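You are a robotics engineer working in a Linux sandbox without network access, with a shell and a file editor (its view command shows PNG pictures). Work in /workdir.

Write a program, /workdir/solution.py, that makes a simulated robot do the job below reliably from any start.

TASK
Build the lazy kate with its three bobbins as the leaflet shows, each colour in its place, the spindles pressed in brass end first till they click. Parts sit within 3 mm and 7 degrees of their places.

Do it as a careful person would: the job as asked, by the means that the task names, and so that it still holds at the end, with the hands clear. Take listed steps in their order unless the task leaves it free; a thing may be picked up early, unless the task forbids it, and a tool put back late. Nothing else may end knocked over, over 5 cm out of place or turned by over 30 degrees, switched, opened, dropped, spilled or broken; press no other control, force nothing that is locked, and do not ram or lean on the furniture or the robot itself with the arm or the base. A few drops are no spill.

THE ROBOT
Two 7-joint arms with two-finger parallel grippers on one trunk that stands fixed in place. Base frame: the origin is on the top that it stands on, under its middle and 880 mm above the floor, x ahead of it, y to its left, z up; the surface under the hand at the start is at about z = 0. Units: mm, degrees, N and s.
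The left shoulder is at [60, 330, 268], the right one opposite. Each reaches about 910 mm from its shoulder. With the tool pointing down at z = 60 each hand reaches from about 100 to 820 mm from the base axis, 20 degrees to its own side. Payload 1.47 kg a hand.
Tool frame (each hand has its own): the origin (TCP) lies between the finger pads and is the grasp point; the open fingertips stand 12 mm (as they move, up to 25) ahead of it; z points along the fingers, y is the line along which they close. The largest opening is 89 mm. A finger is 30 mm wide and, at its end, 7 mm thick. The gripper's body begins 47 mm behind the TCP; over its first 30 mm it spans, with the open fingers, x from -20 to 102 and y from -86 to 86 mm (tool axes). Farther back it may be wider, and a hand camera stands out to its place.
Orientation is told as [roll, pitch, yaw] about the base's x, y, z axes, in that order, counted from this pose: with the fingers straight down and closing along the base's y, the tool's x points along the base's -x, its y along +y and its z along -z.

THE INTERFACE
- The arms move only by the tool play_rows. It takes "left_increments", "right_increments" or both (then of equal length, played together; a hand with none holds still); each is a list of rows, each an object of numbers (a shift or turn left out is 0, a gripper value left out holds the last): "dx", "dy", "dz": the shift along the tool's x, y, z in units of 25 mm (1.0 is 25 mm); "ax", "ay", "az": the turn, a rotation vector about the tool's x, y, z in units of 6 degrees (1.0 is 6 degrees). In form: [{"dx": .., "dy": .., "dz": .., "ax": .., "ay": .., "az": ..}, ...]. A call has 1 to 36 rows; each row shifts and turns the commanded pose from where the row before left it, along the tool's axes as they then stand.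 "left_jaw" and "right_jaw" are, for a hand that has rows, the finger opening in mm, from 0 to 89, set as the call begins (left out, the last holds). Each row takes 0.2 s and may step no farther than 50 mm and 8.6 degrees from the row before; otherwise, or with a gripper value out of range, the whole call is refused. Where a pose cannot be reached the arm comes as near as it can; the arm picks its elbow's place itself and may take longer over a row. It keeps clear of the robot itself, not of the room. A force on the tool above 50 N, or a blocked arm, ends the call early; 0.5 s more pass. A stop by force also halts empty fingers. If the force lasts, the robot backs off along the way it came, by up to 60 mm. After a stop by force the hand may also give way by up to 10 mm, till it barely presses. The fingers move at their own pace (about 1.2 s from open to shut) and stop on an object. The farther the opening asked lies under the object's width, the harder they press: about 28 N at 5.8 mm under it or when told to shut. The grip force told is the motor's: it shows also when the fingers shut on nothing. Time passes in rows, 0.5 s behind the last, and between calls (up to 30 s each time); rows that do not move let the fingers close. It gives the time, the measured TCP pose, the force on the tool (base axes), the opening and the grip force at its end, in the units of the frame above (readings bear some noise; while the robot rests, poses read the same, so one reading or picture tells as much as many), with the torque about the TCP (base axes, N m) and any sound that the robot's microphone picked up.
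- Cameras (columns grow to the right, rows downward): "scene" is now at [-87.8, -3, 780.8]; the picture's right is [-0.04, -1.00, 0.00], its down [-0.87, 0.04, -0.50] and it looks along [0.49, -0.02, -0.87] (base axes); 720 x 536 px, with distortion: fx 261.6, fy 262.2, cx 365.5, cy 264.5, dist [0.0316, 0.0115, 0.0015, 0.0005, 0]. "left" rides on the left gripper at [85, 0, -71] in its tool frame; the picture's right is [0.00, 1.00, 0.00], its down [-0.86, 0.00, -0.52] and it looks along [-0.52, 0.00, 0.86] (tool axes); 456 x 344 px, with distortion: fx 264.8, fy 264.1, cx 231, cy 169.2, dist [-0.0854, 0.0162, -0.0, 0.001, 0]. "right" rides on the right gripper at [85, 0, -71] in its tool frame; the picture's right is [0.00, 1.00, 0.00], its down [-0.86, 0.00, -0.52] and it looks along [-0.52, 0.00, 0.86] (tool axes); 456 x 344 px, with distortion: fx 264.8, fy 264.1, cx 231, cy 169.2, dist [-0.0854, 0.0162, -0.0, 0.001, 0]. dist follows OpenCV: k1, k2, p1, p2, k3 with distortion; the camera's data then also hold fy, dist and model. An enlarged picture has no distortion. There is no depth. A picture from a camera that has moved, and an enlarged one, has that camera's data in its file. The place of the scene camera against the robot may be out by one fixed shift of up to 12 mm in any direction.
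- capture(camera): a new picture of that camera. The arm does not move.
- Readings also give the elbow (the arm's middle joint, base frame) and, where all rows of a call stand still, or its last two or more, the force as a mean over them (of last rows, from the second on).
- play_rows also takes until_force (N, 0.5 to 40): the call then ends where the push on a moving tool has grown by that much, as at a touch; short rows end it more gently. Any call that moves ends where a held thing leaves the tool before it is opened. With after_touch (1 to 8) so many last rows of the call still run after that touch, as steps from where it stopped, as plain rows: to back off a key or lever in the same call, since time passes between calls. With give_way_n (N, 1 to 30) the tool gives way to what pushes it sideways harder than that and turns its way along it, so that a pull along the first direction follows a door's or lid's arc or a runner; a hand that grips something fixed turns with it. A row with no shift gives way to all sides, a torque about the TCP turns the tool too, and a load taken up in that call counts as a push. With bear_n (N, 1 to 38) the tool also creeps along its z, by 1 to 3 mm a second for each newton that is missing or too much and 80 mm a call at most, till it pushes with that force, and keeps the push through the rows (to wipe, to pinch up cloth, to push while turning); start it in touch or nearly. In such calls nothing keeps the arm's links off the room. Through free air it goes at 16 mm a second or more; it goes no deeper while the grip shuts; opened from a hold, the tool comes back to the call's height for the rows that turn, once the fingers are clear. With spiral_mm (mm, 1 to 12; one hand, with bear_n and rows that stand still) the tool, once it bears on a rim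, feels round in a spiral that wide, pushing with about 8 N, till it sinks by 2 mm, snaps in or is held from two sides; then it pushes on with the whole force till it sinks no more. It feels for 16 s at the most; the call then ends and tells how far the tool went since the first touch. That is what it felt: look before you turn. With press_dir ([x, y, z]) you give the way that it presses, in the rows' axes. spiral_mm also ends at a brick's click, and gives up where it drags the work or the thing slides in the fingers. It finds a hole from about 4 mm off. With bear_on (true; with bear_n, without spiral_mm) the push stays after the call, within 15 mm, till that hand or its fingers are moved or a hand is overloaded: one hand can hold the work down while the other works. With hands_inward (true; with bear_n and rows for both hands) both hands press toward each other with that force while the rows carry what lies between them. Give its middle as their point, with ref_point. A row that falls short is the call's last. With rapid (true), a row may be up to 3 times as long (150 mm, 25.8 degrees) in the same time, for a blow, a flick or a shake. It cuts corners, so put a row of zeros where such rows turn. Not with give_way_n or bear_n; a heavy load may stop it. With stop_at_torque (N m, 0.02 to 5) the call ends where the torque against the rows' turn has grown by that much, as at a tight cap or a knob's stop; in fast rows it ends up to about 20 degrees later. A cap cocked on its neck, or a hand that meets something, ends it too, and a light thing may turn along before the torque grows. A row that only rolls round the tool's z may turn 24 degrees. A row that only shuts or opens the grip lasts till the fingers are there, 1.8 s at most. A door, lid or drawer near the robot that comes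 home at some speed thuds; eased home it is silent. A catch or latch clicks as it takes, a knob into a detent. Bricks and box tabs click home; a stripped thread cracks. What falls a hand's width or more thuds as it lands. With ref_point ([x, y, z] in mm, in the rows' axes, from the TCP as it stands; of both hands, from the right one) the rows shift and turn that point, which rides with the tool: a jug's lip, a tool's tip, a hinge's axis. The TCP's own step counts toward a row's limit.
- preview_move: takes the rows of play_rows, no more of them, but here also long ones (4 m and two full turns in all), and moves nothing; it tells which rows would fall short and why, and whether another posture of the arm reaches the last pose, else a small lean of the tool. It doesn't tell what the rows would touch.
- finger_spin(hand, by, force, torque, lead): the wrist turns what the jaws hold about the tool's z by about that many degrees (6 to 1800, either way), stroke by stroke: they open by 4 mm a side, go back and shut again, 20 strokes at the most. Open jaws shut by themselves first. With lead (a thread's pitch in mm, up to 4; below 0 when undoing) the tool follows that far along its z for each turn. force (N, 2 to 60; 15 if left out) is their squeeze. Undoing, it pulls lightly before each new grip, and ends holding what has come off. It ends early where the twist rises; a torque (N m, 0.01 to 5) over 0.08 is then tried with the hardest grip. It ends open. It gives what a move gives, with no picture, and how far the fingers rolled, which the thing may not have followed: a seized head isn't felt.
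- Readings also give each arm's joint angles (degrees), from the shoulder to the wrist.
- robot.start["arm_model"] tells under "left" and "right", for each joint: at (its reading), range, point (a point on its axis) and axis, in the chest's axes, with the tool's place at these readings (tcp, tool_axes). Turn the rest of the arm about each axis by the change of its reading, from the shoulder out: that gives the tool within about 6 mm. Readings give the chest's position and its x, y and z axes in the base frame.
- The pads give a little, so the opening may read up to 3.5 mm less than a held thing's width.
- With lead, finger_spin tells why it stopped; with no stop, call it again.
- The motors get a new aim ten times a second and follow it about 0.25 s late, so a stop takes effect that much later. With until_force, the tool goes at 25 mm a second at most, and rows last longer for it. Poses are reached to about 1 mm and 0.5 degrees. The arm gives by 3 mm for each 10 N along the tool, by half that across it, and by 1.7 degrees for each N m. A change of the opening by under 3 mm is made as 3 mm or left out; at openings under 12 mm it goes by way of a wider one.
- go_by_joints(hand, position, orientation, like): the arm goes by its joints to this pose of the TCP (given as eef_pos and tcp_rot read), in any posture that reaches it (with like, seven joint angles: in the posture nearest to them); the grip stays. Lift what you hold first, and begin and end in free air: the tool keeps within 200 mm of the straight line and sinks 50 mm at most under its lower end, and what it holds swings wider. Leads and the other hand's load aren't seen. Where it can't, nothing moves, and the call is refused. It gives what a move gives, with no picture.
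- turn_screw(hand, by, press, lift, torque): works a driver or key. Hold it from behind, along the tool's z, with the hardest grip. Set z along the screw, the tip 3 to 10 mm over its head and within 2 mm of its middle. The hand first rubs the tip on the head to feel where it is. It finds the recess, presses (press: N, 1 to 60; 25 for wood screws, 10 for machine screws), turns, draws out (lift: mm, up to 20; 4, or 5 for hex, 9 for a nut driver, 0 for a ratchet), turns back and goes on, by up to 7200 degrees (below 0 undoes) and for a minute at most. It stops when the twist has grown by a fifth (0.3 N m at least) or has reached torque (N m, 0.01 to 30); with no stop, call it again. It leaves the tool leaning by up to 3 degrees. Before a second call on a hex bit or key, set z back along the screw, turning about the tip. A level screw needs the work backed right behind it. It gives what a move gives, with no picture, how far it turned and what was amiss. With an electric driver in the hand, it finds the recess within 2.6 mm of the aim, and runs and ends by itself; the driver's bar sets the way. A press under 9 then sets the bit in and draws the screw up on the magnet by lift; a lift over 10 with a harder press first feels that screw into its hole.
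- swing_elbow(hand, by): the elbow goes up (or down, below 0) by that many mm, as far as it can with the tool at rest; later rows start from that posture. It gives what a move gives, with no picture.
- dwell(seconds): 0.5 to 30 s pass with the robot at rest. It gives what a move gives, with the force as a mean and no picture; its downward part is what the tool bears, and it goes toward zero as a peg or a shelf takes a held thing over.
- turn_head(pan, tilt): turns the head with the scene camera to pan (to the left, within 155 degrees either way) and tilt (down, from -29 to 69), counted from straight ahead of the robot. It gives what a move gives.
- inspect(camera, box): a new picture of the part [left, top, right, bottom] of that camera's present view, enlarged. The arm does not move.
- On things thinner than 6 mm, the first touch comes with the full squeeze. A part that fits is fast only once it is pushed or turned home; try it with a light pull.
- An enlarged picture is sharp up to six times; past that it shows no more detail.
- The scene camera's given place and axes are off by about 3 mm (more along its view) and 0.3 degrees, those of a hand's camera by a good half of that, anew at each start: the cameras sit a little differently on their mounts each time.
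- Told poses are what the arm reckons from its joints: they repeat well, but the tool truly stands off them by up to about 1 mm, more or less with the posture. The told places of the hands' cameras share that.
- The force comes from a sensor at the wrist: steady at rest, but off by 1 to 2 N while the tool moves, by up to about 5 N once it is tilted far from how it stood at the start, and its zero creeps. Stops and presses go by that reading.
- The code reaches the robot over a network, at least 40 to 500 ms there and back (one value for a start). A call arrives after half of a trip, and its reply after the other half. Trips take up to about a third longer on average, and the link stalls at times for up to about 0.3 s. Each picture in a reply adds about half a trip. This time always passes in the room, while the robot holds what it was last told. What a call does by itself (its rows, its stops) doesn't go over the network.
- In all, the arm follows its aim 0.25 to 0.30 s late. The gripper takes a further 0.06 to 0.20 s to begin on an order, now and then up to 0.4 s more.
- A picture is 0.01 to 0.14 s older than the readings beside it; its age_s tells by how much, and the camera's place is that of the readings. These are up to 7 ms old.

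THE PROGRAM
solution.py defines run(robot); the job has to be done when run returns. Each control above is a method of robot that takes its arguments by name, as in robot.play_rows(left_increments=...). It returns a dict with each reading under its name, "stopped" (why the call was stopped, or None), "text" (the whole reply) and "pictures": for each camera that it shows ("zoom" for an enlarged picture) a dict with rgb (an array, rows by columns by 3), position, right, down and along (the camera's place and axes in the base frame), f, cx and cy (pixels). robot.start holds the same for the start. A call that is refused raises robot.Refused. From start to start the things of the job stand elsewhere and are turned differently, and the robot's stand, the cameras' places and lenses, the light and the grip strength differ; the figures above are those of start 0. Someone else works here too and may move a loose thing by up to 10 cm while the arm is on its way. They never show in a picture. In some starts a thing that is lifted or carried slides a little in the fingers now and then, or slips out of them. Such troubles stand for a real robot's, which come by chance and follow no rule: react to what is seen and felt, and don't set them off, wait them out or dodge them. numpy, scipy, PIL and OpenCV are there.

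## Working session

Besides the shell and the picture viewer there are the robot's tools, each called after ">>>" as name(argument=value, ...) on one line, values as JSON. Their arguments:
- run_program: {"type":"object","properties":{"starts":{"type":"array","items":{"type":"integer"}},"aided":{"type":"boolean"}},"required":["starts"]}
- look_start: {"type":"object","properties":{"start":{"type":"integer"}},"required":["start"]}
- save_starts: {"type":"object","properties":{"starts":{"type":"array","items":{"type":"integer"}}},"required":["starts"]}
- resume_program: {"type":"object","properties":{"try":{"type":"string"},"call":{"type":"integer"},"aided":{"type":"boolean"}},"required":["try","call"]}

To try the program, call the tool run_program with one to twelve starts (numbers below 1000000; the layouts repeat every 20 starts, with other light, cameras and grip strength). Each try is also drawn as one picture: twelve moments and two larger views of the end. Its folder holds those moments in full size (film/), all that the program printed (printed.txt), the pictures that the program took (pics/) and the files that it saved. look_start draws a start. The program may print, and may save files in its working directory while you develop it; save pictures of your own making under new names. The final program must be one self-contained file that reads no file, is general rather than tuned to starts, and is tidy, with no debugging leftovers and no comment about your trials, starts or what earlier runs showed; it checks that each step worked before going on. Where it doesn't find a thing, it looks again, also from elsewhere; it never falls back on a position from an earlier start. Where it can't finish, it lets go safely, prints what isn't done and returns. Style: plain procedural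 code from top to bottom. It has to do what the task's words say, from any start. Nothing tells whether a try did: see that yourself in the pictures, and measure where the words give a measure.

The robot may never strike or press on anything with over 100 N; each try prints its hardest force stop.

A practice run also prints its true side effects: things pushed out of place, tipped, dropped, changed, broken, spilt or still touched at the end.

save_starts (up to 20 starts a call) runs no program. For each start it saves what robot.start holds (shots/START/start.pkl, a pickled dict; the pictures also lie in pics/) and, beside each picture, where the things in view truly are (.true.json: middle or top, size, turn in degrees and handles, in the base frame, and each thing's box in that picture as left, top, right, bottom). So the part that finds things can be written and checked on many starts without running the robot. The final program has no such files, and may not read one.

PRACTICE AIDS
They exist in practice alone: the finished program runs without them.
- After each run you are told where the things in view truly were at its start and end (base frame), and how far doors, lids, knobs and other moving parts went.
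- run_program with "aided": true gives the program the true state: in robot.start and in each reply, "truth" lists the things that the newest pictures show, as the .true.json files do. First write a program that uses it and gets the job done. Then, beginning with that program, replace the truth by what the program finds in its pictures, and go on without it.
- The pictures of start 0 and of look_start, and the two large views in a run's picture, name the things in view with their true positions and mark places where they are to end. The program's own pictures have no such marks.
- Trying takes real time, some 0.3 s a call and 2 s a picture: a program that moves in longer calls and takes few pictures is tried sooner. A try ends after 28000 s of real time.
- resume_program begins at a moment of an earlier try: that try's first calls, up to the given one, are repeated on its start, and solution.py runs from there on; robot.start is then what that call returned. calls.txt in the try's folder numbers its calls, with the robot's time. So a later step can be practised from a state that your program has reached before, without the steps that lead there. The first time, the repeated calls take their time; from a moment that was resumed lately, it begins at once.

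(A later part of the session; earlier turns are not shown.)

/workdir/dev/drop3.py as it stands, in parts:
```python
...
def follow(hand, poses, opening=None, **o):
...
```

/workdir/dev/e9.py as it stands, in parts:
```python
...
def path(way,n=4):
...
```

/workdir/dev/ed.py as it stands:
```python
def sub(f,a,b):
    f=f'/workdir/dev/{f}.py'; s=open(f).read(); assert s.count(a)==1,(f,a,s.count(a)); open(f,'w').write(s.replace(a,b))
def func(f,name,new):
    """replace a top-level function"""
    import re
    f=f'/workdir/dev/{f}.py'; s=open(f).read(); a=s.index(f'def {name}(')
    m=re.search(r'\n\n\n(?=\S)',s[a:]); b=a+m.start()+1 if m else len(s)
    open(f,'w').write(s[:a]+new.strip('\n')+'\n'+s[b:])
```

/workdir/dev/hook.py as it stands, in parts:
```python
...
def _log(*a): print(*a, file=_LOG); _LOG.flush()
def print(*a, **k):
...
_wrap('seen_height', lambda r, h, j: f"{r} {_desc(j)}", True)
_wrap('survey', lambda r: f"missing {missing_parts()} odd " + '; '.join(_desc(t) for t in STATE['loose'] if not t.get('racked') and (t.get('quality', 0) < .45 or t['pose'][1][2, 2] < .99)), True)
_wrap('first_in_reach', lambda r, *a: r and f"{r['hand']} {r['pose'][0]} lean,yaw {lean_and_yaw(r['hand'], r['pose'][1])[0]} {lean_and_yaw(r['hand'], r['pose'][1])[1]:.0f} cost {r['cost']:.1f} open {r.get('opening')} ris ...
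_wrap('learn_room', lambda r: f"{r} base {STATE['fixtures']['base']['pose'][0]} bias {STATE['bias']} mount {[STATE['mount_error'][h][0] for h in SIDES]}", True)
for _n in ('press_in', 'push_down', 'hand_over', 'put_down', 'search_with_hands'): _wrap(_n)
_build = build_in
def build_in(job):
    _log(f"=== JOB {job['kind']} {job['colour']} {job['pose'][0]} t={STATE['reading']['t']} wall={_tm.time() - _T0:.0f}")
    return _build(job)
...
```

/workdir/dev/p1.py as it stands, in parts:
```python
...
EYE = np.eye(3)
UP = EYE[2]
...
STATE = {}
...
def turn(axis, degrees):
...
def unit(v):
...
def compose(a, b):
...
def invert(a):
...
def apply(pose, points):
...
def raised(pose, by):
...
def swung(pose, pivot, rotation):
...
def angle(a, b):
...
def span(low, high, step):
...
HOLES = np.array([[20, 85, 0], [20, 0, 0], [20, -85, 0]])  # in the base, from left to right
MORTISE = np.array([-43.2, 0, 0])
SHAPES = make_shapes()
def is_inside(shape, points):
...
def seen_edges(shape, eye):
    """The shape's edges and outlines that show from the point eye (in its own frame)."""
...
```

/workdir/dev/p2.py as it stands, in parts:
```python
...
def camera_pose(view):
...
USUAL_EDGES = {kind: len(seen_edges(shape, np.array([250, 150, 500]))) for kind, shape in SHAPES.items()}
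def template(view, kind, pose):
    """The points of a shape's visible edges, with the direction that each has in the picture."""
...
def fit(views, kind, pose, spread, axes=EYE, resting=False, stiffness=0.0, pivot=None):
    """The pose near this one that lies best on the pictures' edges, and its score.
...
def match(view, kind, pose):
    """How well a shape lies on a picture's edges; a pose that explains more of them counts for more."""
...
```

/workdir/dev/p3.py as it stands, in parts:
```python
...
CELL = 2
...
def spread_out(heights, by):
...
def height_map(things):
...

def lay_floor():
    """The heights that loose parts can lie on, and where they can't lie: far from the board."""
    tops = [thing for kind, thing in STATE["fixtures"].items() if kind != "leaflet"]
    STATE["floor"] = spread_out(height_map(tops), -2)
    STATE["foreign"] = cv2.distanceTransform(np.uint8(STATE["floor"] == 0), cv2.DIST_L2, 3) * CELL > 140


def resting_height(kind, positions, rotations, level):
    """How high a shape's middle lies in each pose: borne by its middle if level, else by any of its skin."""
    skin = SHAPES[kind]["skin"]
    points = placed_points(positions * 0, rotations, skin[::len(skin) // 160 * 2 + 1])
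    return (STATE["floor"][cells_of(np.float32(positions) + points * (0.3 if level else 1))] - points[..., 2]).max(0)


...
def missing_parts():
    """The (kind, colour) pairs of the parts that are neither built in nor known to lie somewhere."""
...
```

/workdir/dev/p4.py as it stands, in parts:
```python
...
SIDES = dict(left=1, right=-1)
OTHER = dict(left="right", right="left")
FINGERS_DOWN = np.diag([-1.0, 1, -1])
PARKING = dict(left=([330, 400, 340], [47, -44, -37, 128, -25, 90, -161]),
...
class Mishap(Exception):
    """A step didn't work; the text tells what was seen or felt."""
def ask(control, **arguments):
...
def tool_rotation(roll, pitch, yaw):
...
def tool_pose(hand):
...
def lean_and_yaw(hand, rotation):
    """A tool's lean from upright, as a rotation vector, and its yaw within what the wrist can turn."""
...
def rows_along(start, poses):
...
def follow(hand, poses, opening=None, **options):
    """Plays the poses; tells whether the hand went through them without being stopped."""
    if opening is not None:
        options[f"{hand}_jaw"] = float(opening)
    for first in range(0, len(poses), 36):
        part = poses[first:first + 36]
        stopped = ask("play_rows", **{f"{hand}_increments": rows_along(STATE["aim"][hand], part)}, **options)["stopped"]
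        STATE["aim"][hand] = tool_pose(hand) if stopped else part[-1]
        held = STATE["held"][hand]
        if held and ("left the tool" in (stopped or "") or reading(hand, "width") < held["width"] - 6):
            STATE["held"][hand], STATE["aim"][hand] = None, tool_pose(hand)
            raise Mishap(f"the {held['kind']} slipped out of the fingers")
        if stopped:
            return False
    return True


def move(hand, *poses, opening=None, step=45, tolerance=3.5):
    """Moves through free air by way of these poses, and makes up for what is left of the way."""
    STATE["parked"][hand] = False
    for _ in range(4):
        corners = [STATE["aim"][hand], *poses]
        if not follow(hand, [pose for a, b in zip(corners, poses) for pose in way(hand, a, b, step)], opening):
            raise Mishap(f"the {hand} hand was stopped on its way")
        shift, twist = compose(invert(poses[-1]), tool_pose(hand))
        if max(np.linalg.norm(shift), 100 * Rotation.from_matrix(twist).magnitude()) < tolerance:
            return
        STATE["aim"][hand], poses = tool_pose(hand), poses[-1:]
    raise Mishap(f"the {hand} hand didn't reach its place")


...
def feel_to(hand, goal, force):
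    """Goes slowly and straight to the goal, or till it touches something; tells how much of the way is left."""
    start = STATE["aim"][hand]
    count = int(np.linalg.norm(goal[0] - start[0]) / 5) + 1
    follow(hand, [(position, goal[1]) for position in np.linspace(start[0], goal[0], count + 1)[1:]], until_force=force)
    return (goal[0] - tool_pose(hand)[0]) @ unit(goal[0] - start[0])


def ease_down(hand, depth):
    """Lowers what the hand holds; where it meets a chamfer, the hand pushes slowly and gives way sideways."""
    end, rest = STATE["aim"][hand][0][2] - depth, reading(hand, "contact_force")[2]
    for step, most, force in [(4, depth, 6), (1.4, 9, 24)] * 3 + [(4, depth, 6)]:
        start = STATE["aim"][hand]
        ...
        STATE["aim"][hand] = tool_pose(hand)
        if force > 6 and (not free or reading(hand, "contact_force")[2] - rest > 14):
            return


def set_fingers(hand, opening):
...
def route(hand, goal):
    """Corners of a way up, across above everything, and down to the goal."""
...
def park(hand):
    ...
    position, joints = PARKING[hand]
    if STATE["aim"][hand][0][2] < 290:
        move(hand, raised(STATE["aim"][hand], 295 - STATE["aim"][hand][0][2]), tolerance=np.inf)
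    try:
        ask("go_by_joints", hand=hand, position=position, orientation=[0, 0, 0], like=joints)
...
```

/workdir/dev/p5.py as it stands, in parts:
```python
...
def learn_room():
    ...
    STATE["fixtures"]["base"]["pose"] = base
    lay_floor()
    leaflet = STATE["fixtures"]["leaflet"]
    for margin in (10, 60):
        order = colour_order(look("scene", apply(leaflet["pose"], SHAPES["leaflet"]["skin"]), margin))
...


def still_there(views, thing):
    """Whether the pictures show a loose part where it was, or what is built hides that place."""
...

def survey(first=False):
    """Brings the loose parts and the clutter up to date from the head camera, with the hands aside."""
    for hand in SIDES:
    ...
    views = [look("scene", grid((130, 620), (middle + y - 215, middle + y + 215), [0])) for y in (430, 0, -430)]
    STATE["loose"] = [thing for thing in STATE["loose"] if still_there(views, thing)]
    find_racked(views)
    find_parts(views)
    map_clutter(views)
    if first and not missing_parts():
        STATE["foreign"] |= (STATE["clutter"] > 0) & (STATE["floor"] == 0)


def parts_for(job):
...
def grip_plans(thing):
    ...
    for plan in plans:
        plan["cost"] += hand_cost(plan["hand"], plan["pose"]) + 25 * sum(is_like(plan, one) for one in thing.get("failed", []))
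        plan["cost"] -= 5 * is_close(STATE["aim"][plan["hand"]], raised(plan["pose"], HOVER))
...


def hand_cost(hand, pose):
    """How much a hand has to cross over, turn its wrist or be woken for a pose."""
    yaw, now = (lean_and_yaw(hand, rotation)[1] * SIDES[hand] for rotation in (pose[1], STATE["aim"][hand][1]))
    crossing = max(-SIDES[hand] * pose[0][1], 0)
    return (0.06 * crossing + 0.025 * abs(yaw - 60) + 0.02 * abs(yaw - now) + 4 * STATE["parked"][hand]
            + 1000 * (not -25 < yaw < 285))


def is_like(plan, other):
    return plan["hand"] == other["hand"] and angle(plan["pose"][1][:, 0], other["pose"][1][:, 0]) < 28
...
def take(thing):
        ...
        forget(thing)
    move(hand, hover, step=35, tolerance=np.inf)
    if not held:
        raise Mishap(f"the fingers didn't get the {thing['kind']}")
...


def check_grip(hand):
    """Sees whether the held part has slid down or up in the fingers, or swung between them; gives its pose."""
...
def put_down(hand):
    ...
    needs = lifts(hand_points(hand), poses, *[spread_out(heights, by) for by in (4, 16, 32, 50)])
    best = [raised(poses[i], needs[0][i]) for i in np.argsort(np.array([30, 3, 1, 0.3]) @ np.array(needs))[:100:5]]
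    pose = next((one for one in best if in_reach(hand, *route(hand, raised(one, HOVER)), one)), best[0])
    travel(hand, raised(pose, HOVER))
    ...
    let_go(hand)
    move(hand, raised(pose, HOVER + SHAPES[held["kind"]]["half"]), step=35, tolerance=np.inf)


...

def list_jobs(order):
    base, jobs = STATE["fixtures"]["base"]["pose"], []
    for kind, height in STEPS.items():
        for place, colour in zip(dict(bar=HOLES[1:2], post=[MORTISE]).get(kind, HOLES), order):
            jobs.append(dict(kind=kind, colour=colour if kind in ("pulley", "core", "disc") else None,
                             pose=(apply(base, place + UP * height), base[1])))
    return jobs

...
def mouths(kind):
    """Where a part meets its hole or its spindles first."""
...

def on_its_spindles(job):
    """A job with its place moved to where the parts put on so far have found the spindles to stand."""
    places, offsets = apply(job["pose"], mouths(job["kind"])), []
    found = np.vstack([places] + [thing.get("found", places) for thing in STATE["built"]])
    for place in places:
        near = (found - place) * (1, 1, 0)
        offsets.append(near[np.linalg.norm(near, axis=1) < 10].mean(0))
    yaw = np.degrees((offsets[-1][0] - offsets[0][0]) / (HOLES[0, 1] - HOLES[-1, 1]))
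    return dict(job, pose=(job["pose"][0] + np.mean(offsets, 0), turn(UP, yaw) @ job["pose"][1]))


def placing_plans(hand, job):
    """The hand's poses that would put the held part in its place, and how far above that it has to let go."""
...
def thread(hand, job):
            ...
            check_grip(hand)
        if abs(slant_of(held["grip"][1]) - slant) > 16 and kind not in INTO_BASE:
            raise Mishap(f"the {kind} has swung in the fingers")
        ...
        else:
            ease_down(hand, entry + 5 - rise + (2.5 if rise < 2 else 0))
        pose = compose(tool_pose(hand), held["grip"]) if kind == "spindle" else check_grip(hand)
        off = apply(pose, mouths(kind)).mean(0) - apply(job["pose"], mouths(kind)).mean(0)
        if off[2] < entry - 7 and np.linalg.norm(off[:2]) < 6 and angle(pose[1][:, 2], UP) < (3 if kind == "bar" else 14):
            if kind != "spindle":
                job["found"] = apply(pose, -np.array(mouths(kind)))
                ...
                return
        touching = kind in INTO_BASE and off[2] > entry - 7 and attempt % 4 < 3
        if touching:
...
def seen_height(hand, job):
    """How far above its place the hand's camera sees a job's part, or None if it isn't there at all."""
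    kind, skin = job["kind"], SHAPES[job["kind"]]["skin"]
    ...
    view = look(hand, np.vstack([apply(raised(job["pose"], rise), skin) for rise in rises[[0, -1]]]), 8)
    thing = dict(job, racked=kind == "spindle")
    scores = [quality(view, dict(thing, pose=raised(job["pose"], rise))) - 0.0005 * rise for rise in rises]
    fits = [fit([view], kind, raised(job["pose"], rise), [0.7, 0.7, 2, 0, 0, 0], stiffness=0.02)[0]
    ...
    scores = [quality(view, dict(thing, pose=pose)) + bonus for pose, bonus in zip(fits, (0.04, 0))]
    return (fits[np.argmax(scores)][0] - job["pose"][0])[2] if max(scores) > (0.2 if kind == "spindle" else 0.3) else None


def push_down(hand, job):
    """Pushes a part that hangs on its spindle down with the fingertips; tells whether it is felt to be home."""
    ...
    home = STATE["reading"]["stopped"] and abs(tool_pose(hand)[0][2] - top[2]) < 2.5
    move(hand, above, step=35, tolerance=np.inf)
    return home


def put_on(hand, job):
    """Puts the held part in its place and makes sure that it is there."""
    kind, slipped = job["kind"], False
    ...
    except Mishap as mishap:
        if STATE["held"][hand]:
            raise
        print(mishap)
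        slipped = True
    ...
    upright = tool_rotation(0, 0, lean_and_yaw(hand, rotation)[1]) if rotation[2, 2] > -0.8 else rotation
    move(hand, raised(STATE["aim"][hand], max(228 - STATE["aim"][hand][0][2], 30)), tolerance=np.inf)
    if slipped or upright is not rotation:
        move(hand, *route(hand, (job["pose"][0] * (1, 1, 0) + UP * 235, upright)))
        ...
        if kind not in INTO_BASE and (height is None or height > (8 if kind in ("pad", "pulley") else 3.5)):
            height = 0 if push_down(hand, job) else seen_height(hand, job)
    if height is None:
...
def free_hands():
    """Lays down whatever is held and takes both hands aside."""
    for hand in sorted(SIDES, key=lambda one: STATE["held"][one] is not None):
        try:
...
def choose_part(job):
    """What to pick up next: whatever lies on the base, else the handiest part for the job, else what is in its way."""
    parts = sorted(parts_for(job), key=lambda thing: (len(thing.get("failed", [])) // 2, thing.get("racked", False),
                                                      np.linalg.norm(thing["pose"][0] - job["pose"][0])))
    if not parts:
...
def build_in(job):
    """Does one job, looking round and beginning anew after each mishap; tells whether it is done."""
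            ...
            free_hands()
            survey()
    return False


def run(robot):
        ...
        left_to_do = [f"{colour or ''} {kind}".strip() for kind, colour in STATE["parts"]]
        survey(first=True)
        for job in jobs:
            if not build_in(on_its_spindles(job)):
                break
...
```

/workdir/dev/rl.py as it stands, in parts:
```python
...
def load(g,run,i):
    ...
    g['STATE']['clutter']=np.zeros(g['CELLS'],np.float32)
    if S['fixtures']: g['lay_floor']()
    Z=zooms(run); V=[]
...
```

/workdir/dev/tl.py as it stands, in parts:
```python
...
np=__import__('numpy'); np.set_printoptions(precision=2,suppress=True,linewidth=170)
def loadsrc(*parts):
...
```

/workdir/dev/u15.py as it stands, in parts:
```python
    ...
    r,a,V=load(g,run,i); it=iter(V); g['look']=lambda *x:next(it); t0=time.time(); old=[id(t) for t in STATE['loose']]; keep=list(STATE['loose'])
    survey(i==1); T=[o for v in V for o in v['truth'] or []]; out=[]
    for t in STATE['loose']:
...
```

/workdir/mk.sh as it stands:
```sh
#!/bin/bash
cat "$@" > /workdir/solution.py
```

```bash
cd /workdir/dev; cat > u25.py <<'E'
# compound fit in the first check_grip picture of each placement
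from rl import *
import re
g=loadsrc('p1','p2','p3','p4','p5'); globals().update(g)
HID=int(os.environ.get('HID',0))
def kate(view,near):
    base=STATE['fixtures']['base']; things=[base]+STATE['built']; eye=camera_pose(view)[0]; edges=[]
    for thing in things:
        own = seen_edges(SHAPES[thing["kind"]], apply(invert(thing["pose"]), eye))
        pose=thing['pose']
        if thing is not base: 
            k=np.argmin(np.linalg.norm((apply(base['pose'],HOLES)-pose[0])[:,:2],axis=1)); pose=(np.r_[apply(base['pose'],HOLES[k])[:2],pose[0][2]],base['pose'][1]); thing['pose']=pose
        edges.append(np.c_[apply(pose, own[:, :3]), own[:, 3:] @ pose[1].T])
    edges=np.vstack(edges)
    if HID:
        rays = edges[:, None, :3] + unit(eye - edges[:, :3])[:, None] * np.geomspace(1.5, 150, 40)[:, None]
        edges=edges[~np.any([is_inside(SHAPES[t['kind']],apply(invert(t['pose']),rays)).any(1) for t in things],0)]
    if HID>1: edges=edges[np.linalg.norm(edges[:,:3]-near,axis=1)<70]
    edges[:,:3]-=near
    SHAPES["kate"] = dict(SHAPES["base"], edges=edges,box=([0,0,0],[0,0,0])); USUAL_EDGES['kate']=len(edges)
    n=template(view,'kate',(near,EYE))[2].sum()
    s,_=fit([view],'kate',(near,EYE),[2,2,0,0,0,0],stiffness=0.004); USUAL_EDGES['kate']=n
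    return s[0]-near, match(view,'kate',s),n
R={}
for run in sorted(glob.glob('/workdir/runs/'+sys.argv[1])):
    new=False; out=[]
    for l in open(run+'/log.txt'):
        if l.startswith('=== JOB'): kind=l.split()[2]; new=True; job=np.array(re.findall(r'\[(.*?)\]',l)[0].split(),float)
        if new and (m:=re.match(r'check_grip\[(\d+)\]',l)) and kind in sys.argv[2:]:
            new=False; r,a,V=load(g,run,int(m[1])); v=V[0]; base=STATE['fixtures']['base']['pose']; H=apply(base,HOLES)
            h=H[np.argmin(abs(H[:,1]-job[1]))]; tip=np.r_[h[:2],178]
            T=[o for o in v['truth'] or [] if np.hypot(*(o['centre']-h)[:2])<8 and o['centre'][2]<160 and o['name']!='top bar']
            if not T or np.linalg.norm(tool_pose(a[0])[0][:2]-h[:2])>40: continue
            t=np.mean([o['centre'][:2] for o in T if o['centre'][2]>=max(o['centre'][2] for o in T)-45],0)
            d,q,n=kate(v,tip); e=h[:2]+d[:2]-t; e0=job[:2]-t; R.setdefault(kind,[]).append(np.r_[e,e0,q])
            out.append(f"{kind[0]} {e.round(1)} {e0.round(1)} q{q:.2f}")
    if os.environ.get('V'): print(run[-3:],' | '.join(out),flush=True)
for k,v in R.items():
    v=np.array(v); a,b=np.hypot(*v[:,:2].T),np.hypot(*v[:,2:4].T); print(k,len(v),'fit',np.percentile(a,[50,90,100]).round(1),'job',np.percentile(b,[50,90,100]).round(1),'q',np.percentile(v[:,4],[0,50]))
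E
HID=0 python3 u25.py '02[04]*' knob disc core pulley bar & HID=2 V=1 python3 u25.py '02[04]*' knob > /tmp/o2; wait; cat /tmp/o2
```

```text
pulley 48 fit [0.8 1.4 1.8] job [0.9 1.3 1.6] q [0.1  0.15]
core 41 fit [0.8 1.5 2. ] job [0.7 1.3 2. ] q [0.21 0.26]
disc 48 fit [0.6 1.3 1.7] job [0.7 1.1 1.4] q [0.11 0.15]
bar 16 fit [0.6 1.2 1.6] job [0.7 1.1 1.1] q [0.05 0.08]
knob 46 fit [0.9 1.4 2. ] job [0.7 1.2 2.4] q [0.07 0.11]
140 k [-0.7  1.2] [-0.1  0.2] q0.44 | k [0.4 0.9] [0.7 0.4] q0.24 | k [0.5 1.4] [0.6 0.1] q0.28
147 k [-1.1 -0.1] [-0.7 -0.1] q0.27 | k [-0.7 -0.4] [-0.3  0. ] q0.29 | k [-0.6  0.7] [-0.4 -0.2] q0.37
150 k [-0.9  0.7] [-1.1 -0.3] q0.38 | k [ 0.1 -0.5] [-0.5 -0.3] q0.28 | k [-0.3 -0.1] [-0.8 -0.1] q0.48
155 k [ 1.1 -1.4] [ 0.9 -0.5] q0.46 | k [ 0.9 -0.9] [ 0.9 -1.3] q0.43 | k [4.1 1.3] [ 1.  -0.7] q0.16
201 k [ 0.8 -0.1] [ 0.7 -0.7] q0.44 | k [-0.2  0.4] [ 0.4 -0.3] q0.37 | k [-0.5  0.9] [-0.6  0. ] q0.39
204 k [-0.7 -0.6] [-0.4 -1. ] q0.52 | k [-0.9 -0.6] [-0.7 -0.6] q0.26 | k [-0.2 -0.9] [-0.7 -1.1] q0.47
205 k [ 0.3 -0.4] [ 0.8 -0.1] q0.38 | k [0.1 0. ] [0.2 0. ] q0.35 | k [-0.8 -0.8] [-0.1 -0.6] q0.31
206 k [ 1.1 -0.2] [ 0.6 -1. ] q0.45 | k [-0.  -1.1] [-0.6 -2.3] q0.32 | k [0.3 0. ] [ 0.  -1.7] q0.37
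211 k [0.3 0.9] [0.4 0. ] q0.44 | k [0.5 0.3] [0.4 0. ] q0.29 | k [0.7 0.5] [0.4 0.1] q0.51
212 k [-0.4 -0.4] [-0.3 -1. ] q0.49 | k [-0.6 -1. ] [-0.3 -1. ] q0.33 | k [-1.7  1. ] [-0.4 -1. ] q0.13
213 k [-0.5  0.6] [-0.7 -0.1] q0.34 | k [-0.3 -0.1] [-0.3 -0.2] q0.36 | k [-0.2  1.1] [-0.3  0.3] q0.42
214 k [0.8 0.7] [0.3 0.1] q0.52
216 k [0.8 0.8] [0.8 0.4] q0.44 | k [0.3 0.4] [0.7 0.3] q0.25 | k [0.6 0.4] [1.  0.4] q0.40
217 k [0.  0.2] [-0.4  0.3] q0.31 | k [ 0.1 -0.6] [-0.7 -0.1] q0.33 | k [ 0.5 -0.2] [0.3 1.2] q0.50
218 k [-0.8 -0.6] [-0.2 -0.8] q0.42 | k [-0.6 -0.2] [-0.4 -0.5] q0.32 | k [-0.2  0. ] [-0.1 -0.3] q0.46
219 k [0.1 0. ] [ 0.  -0.1] q0.47 | k [-0.3  0. ] [ 0.  -0.3] q0.31 | k [-0.6  0.4] [-0.1 -0.4] q0.45
knob 46 fit [0.9 1.4 4.3] job [0.7 1.2 2.4] q [0.13 0.38]
```

```bash
cd /workdir; for r in 217 218; do echo "-- $r"; awk '/=== JOB knob/{f=1} /=== JOB post/{f=0} f' runs/024_start$r/log.txt | grep -v -E "first_in_reach|look_closely|go_by" | cut -c1-170 | sed 's/stopped in row/S/; s/: the force on the tool changed.*//' | grep -E -A14 "check_grip.*20[0-9]\.[0-9]\] tilt" | grep -v "^--" | head -62; done
```

```text
-- 217
check_grip[83] #427 (0.3s): knob  [265.  -35.6 203.8] tilt 5.0 q=0.33 | err [ 1.  -1.6 -1.2] true tilt 0 grip [-1.5 -0.4 13.5] up [-5. -0.]
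   #429 t=619.1 r n=1 p=[263.4 -31.9 210.2] r=[0.2, -4.9, -59.8] F=[-0.1, 0.1, 0.2] w=23.5 
   #430 t=620.8 r n=7 g p=[263.7 -31.1 196.3] r=[0.3, -4.8, -59.8] F=[-0.3, 0.9, -0.7] w=22.4 S 7 (right hand)
   #431 t=622.8 r n=7 g p=[263.8 -30.6 194. ] r=[0.5, -4.6, -59.8] F=[-3.1, -1.5, 12.0] w=22.4 
   #432 t=624.0 r n=3 g p=[264.  -30.8 186.1] r=[0.7, -4.5, -59.9] F=[-3.5, -3.2, 13.4] w=22.0 
check_grip[84] #432 (0.3s): knob  [265.2 -33.6 183. ] tilt 19.5 q=0.31 | err [ 1.2 -2.6 -1. ] true tilt 21 grip [-2.8 -0.4  3.4] up [14.8 -0. ]
   #434 t=625.5 r n=3 p=[263.8 -31.5 198.8] r=[0.3, -4.8, -59.8] F=[-0.1, 0.1, -0.3] w=22.0 
   #435 t=626.3 r n=1 p=[264.5 -31.8 206. ] r=[0.6, -4.3, -59.9] F=[0.1, 0.0, -0.1] w=22.0 
check_grip[85] #435 (0.3s): knob  [265.5 -34.5 202.1] tilt 19.3 q=0.40 | err [ 1.5 -2.5 -1.9] true tilt 19 grip [-2.5 -0.5  4.1] up [14.8 -0. ]
!! the knob has turned in the fingers
   #438 t=631.1 r n=18 p=[ 320.9 -365.   122.4] r=[0.1, 15.0, -89.8] F=[-0.2, 0.1, -0.1] w=22.0 
   #439 t=635.5 r n=19 g p=[ 320.5 -365.1   40.3] r=[0.1, 14.9, -89.8] F=[-0.3, -0.3, 0.6] w=22.0 S 19 (right hand)
   #440 t=636.7 r n=1 p=[ 320.5 -365.    40.3] r=[0.1, 14.9, -89.8] F=[-0.1, 0.0, 0.1] w=34.1 
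   #441 t=638.7 r n=7 p=[ 320.1 -364.5  135.6] r=[0.2, 14.9, -89.8] F=[-0.3, 0.1, -0.1] w=34.3 
put_down[86] #436 (0.2s): None
   #442 t=641.2 r n=10 p=[ 320.4 -364.8  295.3] r=[-0.1, 14.9, -90.0] F=[-0.2, 0.2, -0.2] w=34.3 
survey[86] #443 (0.6s): missing [] odd knob  [ 320.  -366.5   35.7] tilt 0.1 q=0.00 | err [-1.  -2.5  9.7] true tilt 0
   #448 t=648.3 r n=10 p=[ 223.3 -243.6  119.8] r=[-0.1, 0.1, -60.1] F=[0.0, 0.3, 0.0] w=40.0 
   #451 t=649.8 r n=1 p=[ 220.9 -244.5  120. ] r=[0.0, 0.2, -60.0] F=[-0.1, 0.0, 0.1] w=40.5 
   #452 t=654.6 r n=17 g p=[ 220.2 -244.6   38.1] r=[0.0, 0.2, -60.0] F=[0.1, 0.2, 0.0] w=40.0 
   #453 t=656.7 r n=1 p=[ 220.2 -244.6   38.1] r=[0.0, 0.2, -60.0] F=[-0.2, 0.2, 0.0] w=23.5 
   #454 t=658.5 r n=6 p=[ 219.9 -244.8  120.2] r=[0.0, 0.2, -60.0] F=[0.0, 0.1, -0.3] w=23.5 
   #456 t=662.4 r n=16 p=[265.6 -33.9 217.1] r=[0.0, 0.2, -60.0] F=[-0.1, -0.1, 0.0] w=23.5 
check_grip[88] #456 (0.3s): knob  [266.  -35.9 203.2] tilt 2.2 q=0.43 | err [ 1.  -1.9 -0.8] true tilt 0 grip [-2.  -0.7 13.9] up [-2.  0.]
   #458 t=663.5 r n=1 p=[265.9 -31.4 212.1] r=[0.1, -1.6, -60.0] F=[0.1, 0.2, -0.2] w=23.5 
   #459 t=664.3 r n=1 p=[264.5 -32.4 211.1] r=[0.1, -1.6, -60.0] F=[-0.2, 0.1, 0.0] w=23.5 
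   #460 t=665.6 r n=7 g p=[265.  -31.8 203.5] r=[0.1, -1.6, -60.0] F=[0.0, 0.3, 0.0] w=23.5 S 4 (right hand)
   #461 t=668.1 r n=7 g p=[264.6 -31.7 195.6] r=[0.1, -1.6, -60.0] F=[-0.5, 0.0, 3.3] w=22.4 
   #462 t=669.0 r n=3 g p=[264.4 -31.6 195.2] r=[0.1, -1.6, -60.0] F=[-0.5, 0.0, 0.5] w=22.4 S 2 (right hand)
   #463 t=671.0 r n=7 g p=[264.3 -31.1 192.6] r=[0.3, -1.4, -59.9] F=[-3.0, -0.6, 11.6] w=22.4 
   #464 t=672.3 r n=2 g p=[264.  -31.  185.6] r=[0.3, -1.2, -60.0] F=[-0.7, -0.5, 0.9] w=22.0 S 2 (right hand)
check_grip[89] #464 (0.3s): knob  [264.8 -32.  183.6] tilt 5.7 q=0.14 | err [ 0.8 -0.  -1.4] true tilt 25 grip [-1.2  0.1  2. ] up [4.5 0. ]
   #466 t=673.9 r n=1 p=[264.  -31.  185.7] r=[0.3, -1.3, -60.0] F=[0.0, 0.1, 0.0] w=34.1 
   #467 t=675.0 r n=3 p=[264.2 -31.1 227.7] r=[0.4, -1.2, -60.0] F=[-0.1, 0.2, -0.2] w=34.1 
seen_height[90] #467 (0.1s): 0.7303518066680681 knob  [265.3 -34.6 173.5] tilt 0.0 q=0.00 | err [-0.7  1.4 -0.5] true tilt 0
=== JOB knob None [ 265.3 -119.8  173.5] t=675.0 wall=2045
   #470 t=679.9 r n=17 p=[ 319.9 -365.9  130.7] r=[0.0, 0.0, -57.0] F=[0.0, 0.0, -0.1] w=40.0 
   #473 t=681.4 r n=1 p=[ 320.4 -364.8  119.8] r=[0.0, 0.0, -59.9] F=[-0.2, 0.2, -0.1] w=40.0 
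check_grip[92] #478 (0.3s): knob  [ 266.5 -120.7  202.8] tilt 4.3 q=0.38 | err [ 1.5 -1.7 -1.2] true tilt 0 grip [-1.5 -0.3 14.3] up [-4.3 -0. ]
   #480 t=694.3 r n=1 p=[ 264.6 -117.3  211.2] r=[0.2, -4.3, -59.9] F=[-0.3, 0.0, 0.0] w=23.1 
   #481 t=695.8 r n=7 g p=[ 264.7 -116.7  200.6] r=[0.2, -4.3, -59.9] F=[-0.7, 0.0, 0.2] w=22.4 S 5 (right hand)
   #482 t=697.7 r n=7 g p=[ 263.7 -115.4  197.3] r=[0.3, -4.1, -59.9] F=[-4.9, -0.4, 10.1] w=22.4 
   #483 t=699.3 r n=4 g p=[ 263.2 -115.9  186.3] r=[0.4, -3.9, -59.9] F=[-3.1, -1.1, 0.7] w=22.0 S 4 (right hand)
check_grip[93] #483 (0.3s): knob  [ 264.4 -118.3  181.2] tilt 0.5 q=0.44 | err [ 2.4 -3.3 -3.8] true tilt 37 grip [-2.3 -0.3  5.3] up [-4.3 -0. ]
   #485 t=700.7 r n=1 p=[ 264.3 -115.7  186.4] r=[0.4, -3.9, -59.9] F=[-0.1, 0.0, -0.4] w=34.3 
   #486 t=701.9 r n=3 p=[ 263.7 -115.9  228.3] r=[0.5, -3.9, -59.9] F=[-0.1, 0.1, -0.3] w=34.3 
seen_height[94] #486 (0.1s): 4.925717917045347 knob  [ 265.3 -119.8  173.5] tilt 0.0 q=0.00 | err [  3.3  -4.8 -12.5] true tilt 32
   #488 t=703.4 r n=1 p=[ 266.2 -119.7  245.3] r=[0.3, -0.1, -59.8] F=[-0.2, 0.0, -0.4] w=0.0 
   #489 t=705.4 r n=8 g p=[ 266.4 -119.3  223.6] r=[0.5, 0.2, -59.8] F=[-0.1, 0.3, 1.0] w=0.0 S 7 (right hand)
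   #490 t=706.4 r n=2 p=[ 264.6 -119.6  244.2] r=[-0.4, -0.4, -59.8] F=[0.0, 0.3, -0.5] w=0.0 
push_down[95] #487 (0.1s): False
seen_height[95] #490 (0.1s): 2.469888005073358 knob  [ 265.3 -119.8  173.5] tilt 0.0 q=0.00 | err [  3.3  -4.8 -11.5] true tilt 33
-- 218
check_grip[69] #364 (0.3s): knob  [266.9 150.9 202.9] tilt 3.7 q=0.40 | err [-0.1  0.9 -1.1] true tilt 0 grip [-1.8 -0.1 13.7] up [-3.4  0. ]
   #366 t=583.0 l n=1 p=[263.4 146.9 210.1] r=[-0.2, -3.7, 60.2] F=[0.0, -0.5, -0.4] w=24.0 
   #367 t=584.3 l n=7 g p=[264.1 146.8 202.5] r=[-0.1, -3.6, 60.2] F=[-0.5, -0.7, 0.0] w=23.5 S 4 (left hand)
   #368 t=586.4 l n=7 g p=[263.5 146.5 196.5] r=[-0.1, -3.6, 60.2] F=[-2.6, -0.7, 5.6] w=22.4 
   #369 t=587.4 l n=3 g p=[263.8 146.3 195.8] r=[-0.1, -3.6, 60.2] F=[0.3, -0.8, -0.4] w=21.9 S 2 (left hand)
   #370 t=589.4 l n=7 g p=[262.9 145.3 193.7] r=[-0.3, -3.6, 60.3] F=[-4.0, 1.3, 12.4] w=22.4 
   #371 t=590.8 l n=3 g p=[261.9 144.9 185.8] r=[-0.4, -3.4, 60.3] F=[-3.1, -0.2, 1.4] w=21.9 S 3 (left hand)
check_grip[70] #371 (0.4s): knob  [264.5 148.9 181.2] tilt 12.2 q=0.31 | err [ 1.5  3.9 -3.8] true tilt 31 grip [-4.5 -0.3  4.9] up [-15.4   0. ]
   #373 t=592.4 l n=1 p=[263.2 144.8 186.2] r=[-0.4, -3.4, 60.3] F=[-0.1, -0.6, -0.2] w=34.0 
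   #374 t=593.6 l n=3 p=[262.6 145.2 228.2] r=[-0.4, -3.4, 60.3] F=[-0.1, -0.9, -0.5] w=34.0 
seen_height[71] #374 (0.1s): 5.2838056564232545 knob  [264.8 149.7 173.5] tilt 0.0 q=0.00 | err [  2.8   3.7 -12.5] true tilt 28
   #376 t=595.4 l n=1 p=[265.3 149.3 245.2] r=[-0.2, 0.0, 60.3] F=[-0.1, -0.9, -0.3] w=0.0 
   #377 t=597.5 l n=8 g p=[266.4 148.6 223.4] r=[-0.2, -0.1, 60.3] F=[-0.3, -1.1, 1.0] w=0.0 S 7 (left hand)
   #378 t=598.5 l n=2 p=[263.7 150.4 244.8] r=[0.2, 0.1, 60.2] F=[0.4, -1.1, -0.5] w=0.0 
push_down[72] #375 (0.1s): False
check_grip[74] #389 (0.3s): knob  [264.8  66.9 202.4] tilt 3.2 q=0.45 | err [-0.2  0.9 -0.6] true tilt 0 grip [-1.2 -0.5 12.7] up [-3.2 -0. ]
   #391 t=617.6 l n=1 p=[262.4  64.1 208.9] r=[0.1, -3.4, 59.6] F=[-0.1, -0.8, -0.3] w=23.5 
   #392 t=618.5 l n=1 p=[262.5  63.  209.4] r=[0.1, -3.4, 59.7] F=[0.0, -0.6, -0.4] w=23.5 
   #393 t=620.0 l n=7 g p=[263.5  62.8 200.1] r=[0.2, -3.4, 59.7] F=[0.1, -0.7, -0.6] w=23.5 S 5 (left hand)
   #394 t=622.0 l n=7 g p=[263.5  62.7 193.9] r=[0.0, -3.4, 59.8] F=[0.3, 2.3, 5.5] w=23.5 
   #395 t=623.3 l n=3 g p=[263.2  62.5 185.7] r=[0.1, -3.3, 59.7] F=[-0.1, -0.1, 0.6] w=22.4 S 3 (left hand)
check_grip[75] #395 (0.3s): knob  [265.1  63.6 177.4] tilt 0.1 q=0.33 | err [ 0.1 -1.4  0.4] true tilt 3 grip [-1.5 -1.1  8.4] up [-3.2 -0. ]
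   #397 t=625.0 l n=1 p=[263.2  62.5 185.7] r=[0.1, -3.3, 59.7] F=[-0.1, -0.8, -0.3] w=34.3 
   #398 t=626.2 l n=3 p=[263.2  62.4 228.1] r=[0.1, -3.3, 59.7] F=[-0.1, -0.7, -0.6] w=34.3 
seen_height[76] #398 (0.1s): 0.11548847374206161 knob  [264.6  64.5 173.5] tilt 0.0 q=0.00 | err [-0.4 -1.5 -0.5] true tilt 0
=== JOB knob None [264.9 -20.3 173.5] t=626.2 wall=1807
   #400 t=628.6 l n=4 p=[263.2  62.7 295. ] r=[0.1, -3.3, 59.8] F=[0.2, -0.7, -0.1] w=34.3 
   #403 t=634.4 r n=12 p=[ 242.9 -138.   119.9] r=[-0.1, -0.2, -60.3] F=[-0.1, 0.4, 0.8] w=39.7 
   #406 t=636.0 r n=1 p=[ 241.9 -137.9  120.2] r=[0.0, -0.2, -60.2] F=[-0.5, 0.3, 0.3] w=39.7 
   #407 t=640.0 r n=17 g p=[ 241.9 -138.3   38.5] r=[0.0, -0.2, -60.2] F=[-0.2, 0.3, 0.6] w=39.7 
check_grip[78] #411 (0.3s): knob  [265.7 -21.5 202.1] tilt 2.1 q=0.43 | err [ 0.7 -1.5 -1.9] true tilt 1 grip [-1.2 -0.5 14.6] up [-2.2  0. ]
   #413 t=648.6 r n=1 p=[265.6 -18.5 210.9] r=[0.0, -2.2, -60.2] F=[-0.2, 0.4, 0.2] w=23.5 
   #414 t=649.4 r n=1 p=[264.5 -18.6 210.8] r=[0.0, -2.2, -60.2] F=[-0.3, 0.5, 0.0] w=23.5 
   #415 t=651.0 r n=7 g p=[264.9 -18.4 200.8] r=[0.0, -2.2, -60.2] F=[-0.2, 0.1, 0.5] w=23.2 S 5 (right hand)
   #416 t=653.0 r n=7 g p=[265.3 -18.5 194.1] r=[0.1, -2.1, -60.2] F=[-1.0, -1.7, 4.6] w=23.2 
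   #417 t=654.2 r n=3 g p=[265.3 -18.4 185.5] r=[0.2, -2.0, -60.2] F=[-0.6, 0.3, 4.1] w=22.4 
check_grip[79] #417 (0.3s): knob  [266.2 -20.2 173.5] tilt 0.3 q=0.46 | err [ 0.2 -1.2 -0.5] true tilt 3 grip [-1.6 -0.1 12.1] up [-2.2 -0. ]
   #419 t=655.9 r n=1 p=[265.5 -18.  184.6] r=[0.3, -1.9, -60.2] F=[-0.7, 0.3, 4.3] w=34.3 
   #420 t=657.1 r n=3 p=[264.9 -18.7 226. ] r=[0.2, -2.0, -60.2] F=[-0.3, 0.5, 0.4] w=34.3 
seen_height[80] #420 (0.1s): -0.2617102820214541 knob  [264.9 -20.3 173.5] tilt 0.0 q=0.00 | err [-0.1 -0.3 -0.5] true tilt 0
```

```bash
cd /workdir; mkdir -p bak/r024; cp dev/p[1-5].py bak/r024/; cd dev; cat > /tmp/e.py <<'E'
import sys; sys.path.insert(0,'/workdir/dev')
from ed import *
sub('p4','''        stopped = ask("play_rows", **{f"{hand}_increments": rows_along(STATE["aim"][hand], part)}, **options)["stopped"]
        STATE["aim"][hand] = tool_pose(hand) if stopped else part[-1]
''','''        reply = ask("play_rows", **{f"{hand}_increments": rows_along(STATE["aim"][hand], part)}, **options)
        stopped, fell_short = reply["stopped"], "out of reach" in reply["text"]
        STATE["aim"][hand] = tool_pose(hand) if stopped or fell_short else part[-1]
''')
sub('p4','''        if stopped:
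            return False
    return True
''','''        if stopped or fell_short:
            break
    return not stopped
''')
sub('p4','''"""Plays the poses; tells whether the hand went through them without being stopped."""''','''"""Plays the poses, as far as the arm reaches them; tells whether nothing stopped the hand."""''')
sub('p4','''        STATE["aim"][hand], poses = tool_pose(hand), poses[-1:]
    raise Mishap(f"the {hand} hand didn't reach its place")
''','''        STATE["aim"][hand] = tool_pose(hand)
        poses = route(hand, poses[-1]) if np.linalg.norm(shift[:2]) > 10 else poses[-1:]
    raise Mishap(f"the {hand} hand didn't reach its place")


def lift(hand, height):
    """Raises a hand to this height; where the arm is folded too tightly for that, the wrist leans outward."""
    for _ in range(4):
        move(hand, raised(STATE["aim"][hand], max(height - STATE["aim"][hand][0][2], 0)), step=35, tolerance=np.inf)
        pose = STATE["aim"][hand]
        if pose[0][2] > height - 8:
            return
        follow(hand, [swung(raised(pose, 3), pose[0], turn(unit(np.cross(UP, pose[0] - SHOULDERS[hand])), 6))])
    raise Mishap(f"the {hand} hand doesn't come up")
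''')
sub('p4','''FINGERS_DOWN = np.diag''','''SHOULDERS = dict(left=np.array([60, 330, 268]), right=np.array([60, -330, 268]))
FINGERS_DOWN = np.diag''')
sub('p4','''    start = STATE["aim"][hand]
    count = int(np.linalg.norm(goal[0] - start[0]) / 5) + 1
    follow(hand, [(position, goal[1]) for position in np.linspace(start[0], goal[0], count + 1)[1:]], until_force=force)
    return (goal[0] - tool_pose(hand)[0]) @ unit(goal[0] - start[0])
''','''    path = goal[0] - STATE["aim"][hand][0]
    length = np.linalg.norm(path)
    before = np.r_[span(length, min(length, 15), 5)[1:], span(min(length, 15), 0, 2.5)[1:]]
    follow(hand, [(goal[0] - unit(path) * by, goal[1]) for by in before], until_force=force)
    return (goal[0] - tool_pose(hand)[0]) @ unit(path)
''')
sub('p4','''def ease_down(hand, depth):
    """Lowers what the hand holds; where it meets a chamfer, the hand pushes slowly and gives way sideways."""''','''def ease_down(hand, depth, firm):
    """Lowers what the hand holds; where it meets a chamfer, the hand pushes so firmly and gives way sideways."""''')
sub('p4','''[(4, depth, 6), (1.4, 9, 24)] * 3''','''[(4, depth, 6), (1.4, 9, 1.7 * firm)] * 3''')
sub('p4','''[2] - rest > 14):''','''[2] - rest > firm):''')
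sub('p4','''    if STATE["aim"][hand][0][2] < 290:
        move(hand, raised(STATE["aim"][hand], 295 - STATE["aim"][hand][0][2]), tolerance=np.inf)
''','''    if STATE["aim"][hand][0][2] < 285:
        lift(hand, 295)
''')
sub('p3','(0.3 if level else 1)','(0.7 if level else 1)')
func('p5','hand_cost','''
def hand_cost(hand, pose):
    """How much a hand has to cross over, turn its wrist, fold its arm or be woken for a pose."""
    yaw, now = (lean_and_yaw(hand, rotation)[1] * SIDES[hand] for rotation in (pose[1], STATE["aim"][hand][1]))
    crossing, wrist = max(-SIDES[hand] * pose[0][1], 0), apply(pose, -247 * UP)
    cramp = max(210 - min(np.linalg.norm((wrist - shoulder)[:2]) for shoulder in SHOULDERS.values()), 0)
    return (0.06 * crossing + 0.8 * cramp + 0.025 * abs(yaw - 60) + 0.02 * abs(yaw - now) + 4 * STATE["parked"][hand]
            + 1000 * (not -25 < yaw < 285))
''')
sub('p5','''    move(hand, hover, step=35, tolerance=np.inf)
    if not held:''','''    lift(hand, hover[0][2])
    if not held:''')
sub('p5','''    best = [raised(poses[i], needs[0][i]) for i in np.argsort(np.array([30, 3, 1, 0.3]) @ np.array(needs))[:100:5]]
''','''    costs = np.array([30, 3, 1, 0.3]) @ np.array(needs) + [2 * hand_cost(hand, pose) for pose in poses]
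    best = [raised(poses[i], needs[0][i]) for i in np.argsort(costs)[:100:5]]
''')
sub('p5','''    move(hand, raised(pose, HOVER + SHAPES[held["kind"]]["half"]), step=35, tolerance=np.inf)''','''    lift(hand, pose[0][2] + HOVER + SHAPES[held["kind"]]["half"])''')
# jobs relative to the base
func('p5','list_jobs','''
def list_jobs(order):
    """The parts in the leaflet's order, each with its place on the base."""
    return [dict(kind=kind, colour=colour if kind in ("pulley", "core", "disc") else None, place=place + UP * height)
            for kind, height in STEPS.items()
            for place, colour in zip(dict(bar=HOLES[1:2], post=[MORTISE]).get(kind, HOLES), order)]
''')
func('p5','on_its_spindles','''
def on_its_spindles(job):
    """A job with its pose: its place, moved to where the parts put on so far have found the spindles to stand."""
    pose = compose(STATE["fixtures"]["base"]["pose"], (job["place"], EYE))
    places, offsets = apply(pose, mouths(job["kind"])), []
    found = np.vstack([places] + [thing.get("found", places) for thing in STATE["built"]])
    for place in places:
        near = (found - place) * (1, 1, 0)
        offsets.append(near[np.linalg.norm(near, axis=1) < 10].mean(0))
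    yaw = np.degrees((offsets[-1][0] - offsets[0][0]) / (HOLES[0, 1] - HOLES[-1, 1]))
    return dict(job, pose=(pose[0] + np.mean(offsets, 0), turn(UP, yaw) @ pose[1]))
''')
sub('p5','''            if not build_in(on_its_spindles(job)):''','''            if not build_in(job):''')
sub('p5','''            put_on(hand, job)
            return True''','''            put_on(hand, on_its_spindles(job))
            return True''')
sub('p5','''np.linalg.norm(thing["pose"][0] - job["pose"][0])))''','''np.linalg.norm(thing["pose"][0] - place)))''')
sub('p5','''    parts = sorted(parts_for(job), key''','''    place = apply(STATE["fixtures"]["base"]["pose"], job["place"])
    parts = sorted(parts_for(job), key''')
sub('p5','''def survey(first=False):
    """Brings the loose parts and the clutter up to date from the head camera, with the hands aside."""''','''def follow_base(view):
    """Notes where the base stands, if it has been pushed aside with all that is built on it."""
    base, edges = STATE["fixtures"]["base"], []
    things, old = [base] + STATE["built"], base["pose"]
    for thing in things:
        own = seen_edges(SHAPES[thing["kind"]], apply(invert(thing["pose"]), camera_pose(view)[0]))
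        pose = compose(invert(old), thing["pose"])
        edges.append(np.c_[apply(pose, own[:, :3]), own[:, 3:] @ pose[1].T])
    SHAPES["kate"], USUAL_EDGES["kate"] = dict(SHAPES["base"], edges=np.vstack(edges)), len(np.vstack(edges))
    seen, _ = fit([view], "kate", old, [6, 6, 0, 0, 0, 2])
    seen, score = fit([view], "kate", seen, [1, 1, 0, 0, 0, 0.3])
    new = compose(seen, base.setdefault("view_error", compose(invert(seen), old)))
    if score > 0.1 and np.linalg.norm(apply(new, HOLES) - apply(old, HOLES), axis=1).max() > 2:
        for thing in things:
            thing["pose"] = compose(new, (thing.get("place", np.zeros(3)), EYE))
            thing.pop("found", None)
        lay_floor()


def survey():
    """Brings the base, the loose parts and the clutter up to date from the head camera, with the hands aside."""''')
sub('p5','''    STATE["loose"] = [thing for thing in STATE["loose"] if still_there(views, thing)]
''','''    follow_base(views[1])
    STATE["loose"] = [thing for thing in STATE["loose"] if still_there(views, thing)]
''')
sub('p5','''    if first and not missing_parts():
        STATE["foreign"] |= (STATE["clutter"] > 0) & (STATE["floor"] == 0)
''','')
sub('p5','''        survey(first=True)
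''','''        survey()
        if not missing_parts():
            STATE["foreign"] |= (STATE["clutter"] > 0) & (STATE["floor"] == 0)
''')
sub('p3','''def lay_floor():
    """The heights that loose parts can lie on, and where they can't lie: far from the board."""
    tops = [thing for kind, thing in STATE["fixtures"].items() if kind != "leaflet"]
    STATE["floor"] = spread_out(height_map(tops), -2)
    STATE["foreign"] = cv2.distanceTransform(np.uint8(STATE["floor"] == 0), cv2.DIST_L2, 3) * CELL > 140
''','''def lay_floor():
    """The heights that loose parts can lie on."""
    tops = [thing for kind, thing in STATE["fixtures"].items() if kind != "leaflet"]
    STATE["floor"] = spread_out(height_map(tops), -2)
''')
sub('p5','''    lay_floor()
    leaflet = STATE''','''    lay_floor()
    STATE["foreign"] = cv2.distanceTransform(np.uint8(STATE["floor"] == 0), cv2.DIST_L2, 3) * CELL > 140
    leaflet = STATE''')
# threading
sub('p5','''- slant) > 16 and kind not in INTO_BASE:''','''- slant) > (8 if kind == "core" else 16) and kind not in INTO_BASE:''')
sub('p5','''(2.5 if rise < 2 else 0))''','''(2.5 if rise < 2 else 0), 7.5 if kind == "knob" else 14)''')
sub('p5','''        if off[2] < entry - 7 and np.linalg.norm(off[:2]) < 6 and angle(pose[1][:, 2], UP) < (3 if kind == "bar" else 14):
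''','''        deep = off[2] < entry - (11 if kind == "knob" else 7)
        if deep and np.linalg.norm(off[:2]) < 6 and angle(pose[1][:, 2], UP) < (3 if kind == "bar" else 14):
''')
sub('p5','''kind in INTO_BASE and off[2] > entry - 7 and attempt''','''kind in INTO_BASE and not deep and attempt''')
sub('p5','''if max(scores) > (0.2 if kind == "spindle" else 0.3) else None''','''if max(scores) > least else None''')
sub('p5','''    thing = dict(job, racked=kind == "spindle")
''','''    thing, least = dict(job, racked=kind == "spindle"), dict(spindle=0.2, knob=0.46).get(kind, 0.3)
''')
sub('p5','''or None if it isn't there at all."""''','''or None if it doesn't see it upright there."""''')
sub('p5','''def push_down(hand, job):''','''def straighten(hand, job):
    """Nudges a knob that may be perched askew on its spindle's tip upright, across the way in which it was held."""
    yaw = lean_and_yaw(hand, STATE["aim"][hand][1])[1]
    pose = job["pose"][0] + UP * 24, tool_rotation(0, 0, yaw + 90 * np.sign(135 * SIDES[hand] - yaw))
    move(hand, *route(hand, raised(pose, 35)), opening=52)
    if feel_to(hand, pose, 4) < 4:
        set_fingers(hand, 25.5)
        set_fingers(hand, 52)
    lift(hand, pose[0][2] + 45)


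def push_down(hand, job):''')
sub('p5','''    move(hand, above, step=35, tolerance=np.inf)
''','''    lift(hand, above[0][2])
''')
sub('p5','''        if STATE["held"][hand]:
            raise
        print(mishap)''','''        if STATE["held"][hand] or np.linalg.norm((tool_pose(hand)[0] - job["pose"][0])[:2]) > 60:
            raise
        print(mishap)''')
sub('p5','''    move(hand, raised(STATE["aim"][hand], max(228 - STATE["aim"][hand][0][2], 30)), tolerance=np.inf)
''','''    lift(hand, max(228, STATE["aim"][hand][0][2] + 30))
''')
sub('p5','''            height = 0 if push_down''','''            if kind == "knob":
                straighten(hand, job)
            height = 0 if push_down''')
sub('p5','''    for hand in sorted(SIDES, key=lambda one: STATE["held"][one] is not None):''','''    for hand in 2 * sorted(SIDES, key=lambda one: STATE["held"][one] is not None):''')
sub('hook','''{job['pose'][0]} t=''','''{on_its_spindles(job)['pose'][0]} t=''')
sub('hook',''''hand_over', 'put_down',''',''''hand_over', 'straighten', 'put_down',''')
sub('hook','''f"missing {missing_parts()} odd "''','''f"base {STATE['fixtures']['base']['pose'][0]} missing {missing_parts()} odd "''')
E
python3 /tmp/e.py; grep -n "foreign" p[1-5].py; sed -i 's/survey(i==1)/survey()/' u15.py; sed -i "s/    if S\['fixtures'\]: g\['lay_floor'\]()/    if S['fixtures']:\n        g['lay_floor'](); cv2=g['cv2']; g['STATE']['foreign']=cv2.distanceTransform(np.uint8(g['STATE']['floor'] == 0), cv2.DIST_L2, 3) * 2 > 140/" rl.py; cat rl.py | sed -n 8,16p
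```

```text
p3.py:154:        inside = ~STATE["foreign"][cells_of(ground)]
p3.py:233:    """Whether a part could be there: not on foreign ground nor in one of the others, though a spindle may lie across them."""
p3.py:235:    return not STATE["foreign"][cells_of(thing["pose"][0])] and not any(overlap(thing, other) for other in others)
p5.py:61:    STATE["foreign"] = cv2.distanceTransform(np.uint8(STATE["floor"] == 0), cv2.DIST_L2, 3) * CELL > 140
p5.py:737:            STATE["foreign"] |= (STATE["clutter"] > 0) & (STATE["floor"] == 0)
def load(g,run,i):
    r=pk(f'{run}/rec{i:03d}')
    a,S,rd=copy.deepcopy(r['snap']); g['STATE'].clear(); g['STATE'].update(S); g['STATE']['reading']=rd
    g['STATE']['clutter']=np.zeros(g['CELLS'],np.float32)
    if S['fixtures']:
        g['lay_floor'](); cv2=g['cv2']; g['STATE']['foreign']=cv2.distanceTransform(np.uint8(g['STATE']['floor'] == 0), cv2.DIST_L2, 3) * 2 > 140
    Z=zooms(run); V=[]
    for n,cam,meta,truth in r['pics']:
        p=dict(meta)
```

```bash
cd /workdir; cat > dev/kinj.py <<'E'


# dev: knob trials with injected errors
_b2 = build_in; _K = [0, 0]; _rng = np.random.default_rng(int(_tm.time() * 1000) % 100000)
def build_in(job):
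    if job['kind'] not in ('spindle', 'bar', 'knob'): return True
    if job['kind'] == 'knob': _K[0] += 1; _K[1] = 0
    return _b2(job)
_seat = seat_for
def seat_for(hand, job, offset):
    if job['kind'] == 'knob' and _K[1] == 0:
        a = _rng.uniform(0, 6.28); e = np.array([np.cos(a), np.sin(a), 0]) * 3.2; _log('inject', _K[0], e); offset = offset + e
    return _seat(hand, job, offset)
_ease = ease_down
def ease_down(hand, depth, firm):
    knob = STATE['held'][hand]['kind'] == 'knob'
    if knob: _K[1] += 1
    if knob and _K[0] > 1 and _K[1] == 1:
        _ease(hand, depth, 14); check_grip(hand); raise _Force()
    return _ease(hand, depth, firm)
class _Force(Exception): pass
_thread = thread
def thread(hand, job):
    try: _thread(hand, job)
    except _Force: pass
E
./mk.sh dev/p[1-5].py dev/hook.py dev/kinj.py; python3 -c "import solution"; rm -f log.txt
```

```text
(no output)
```

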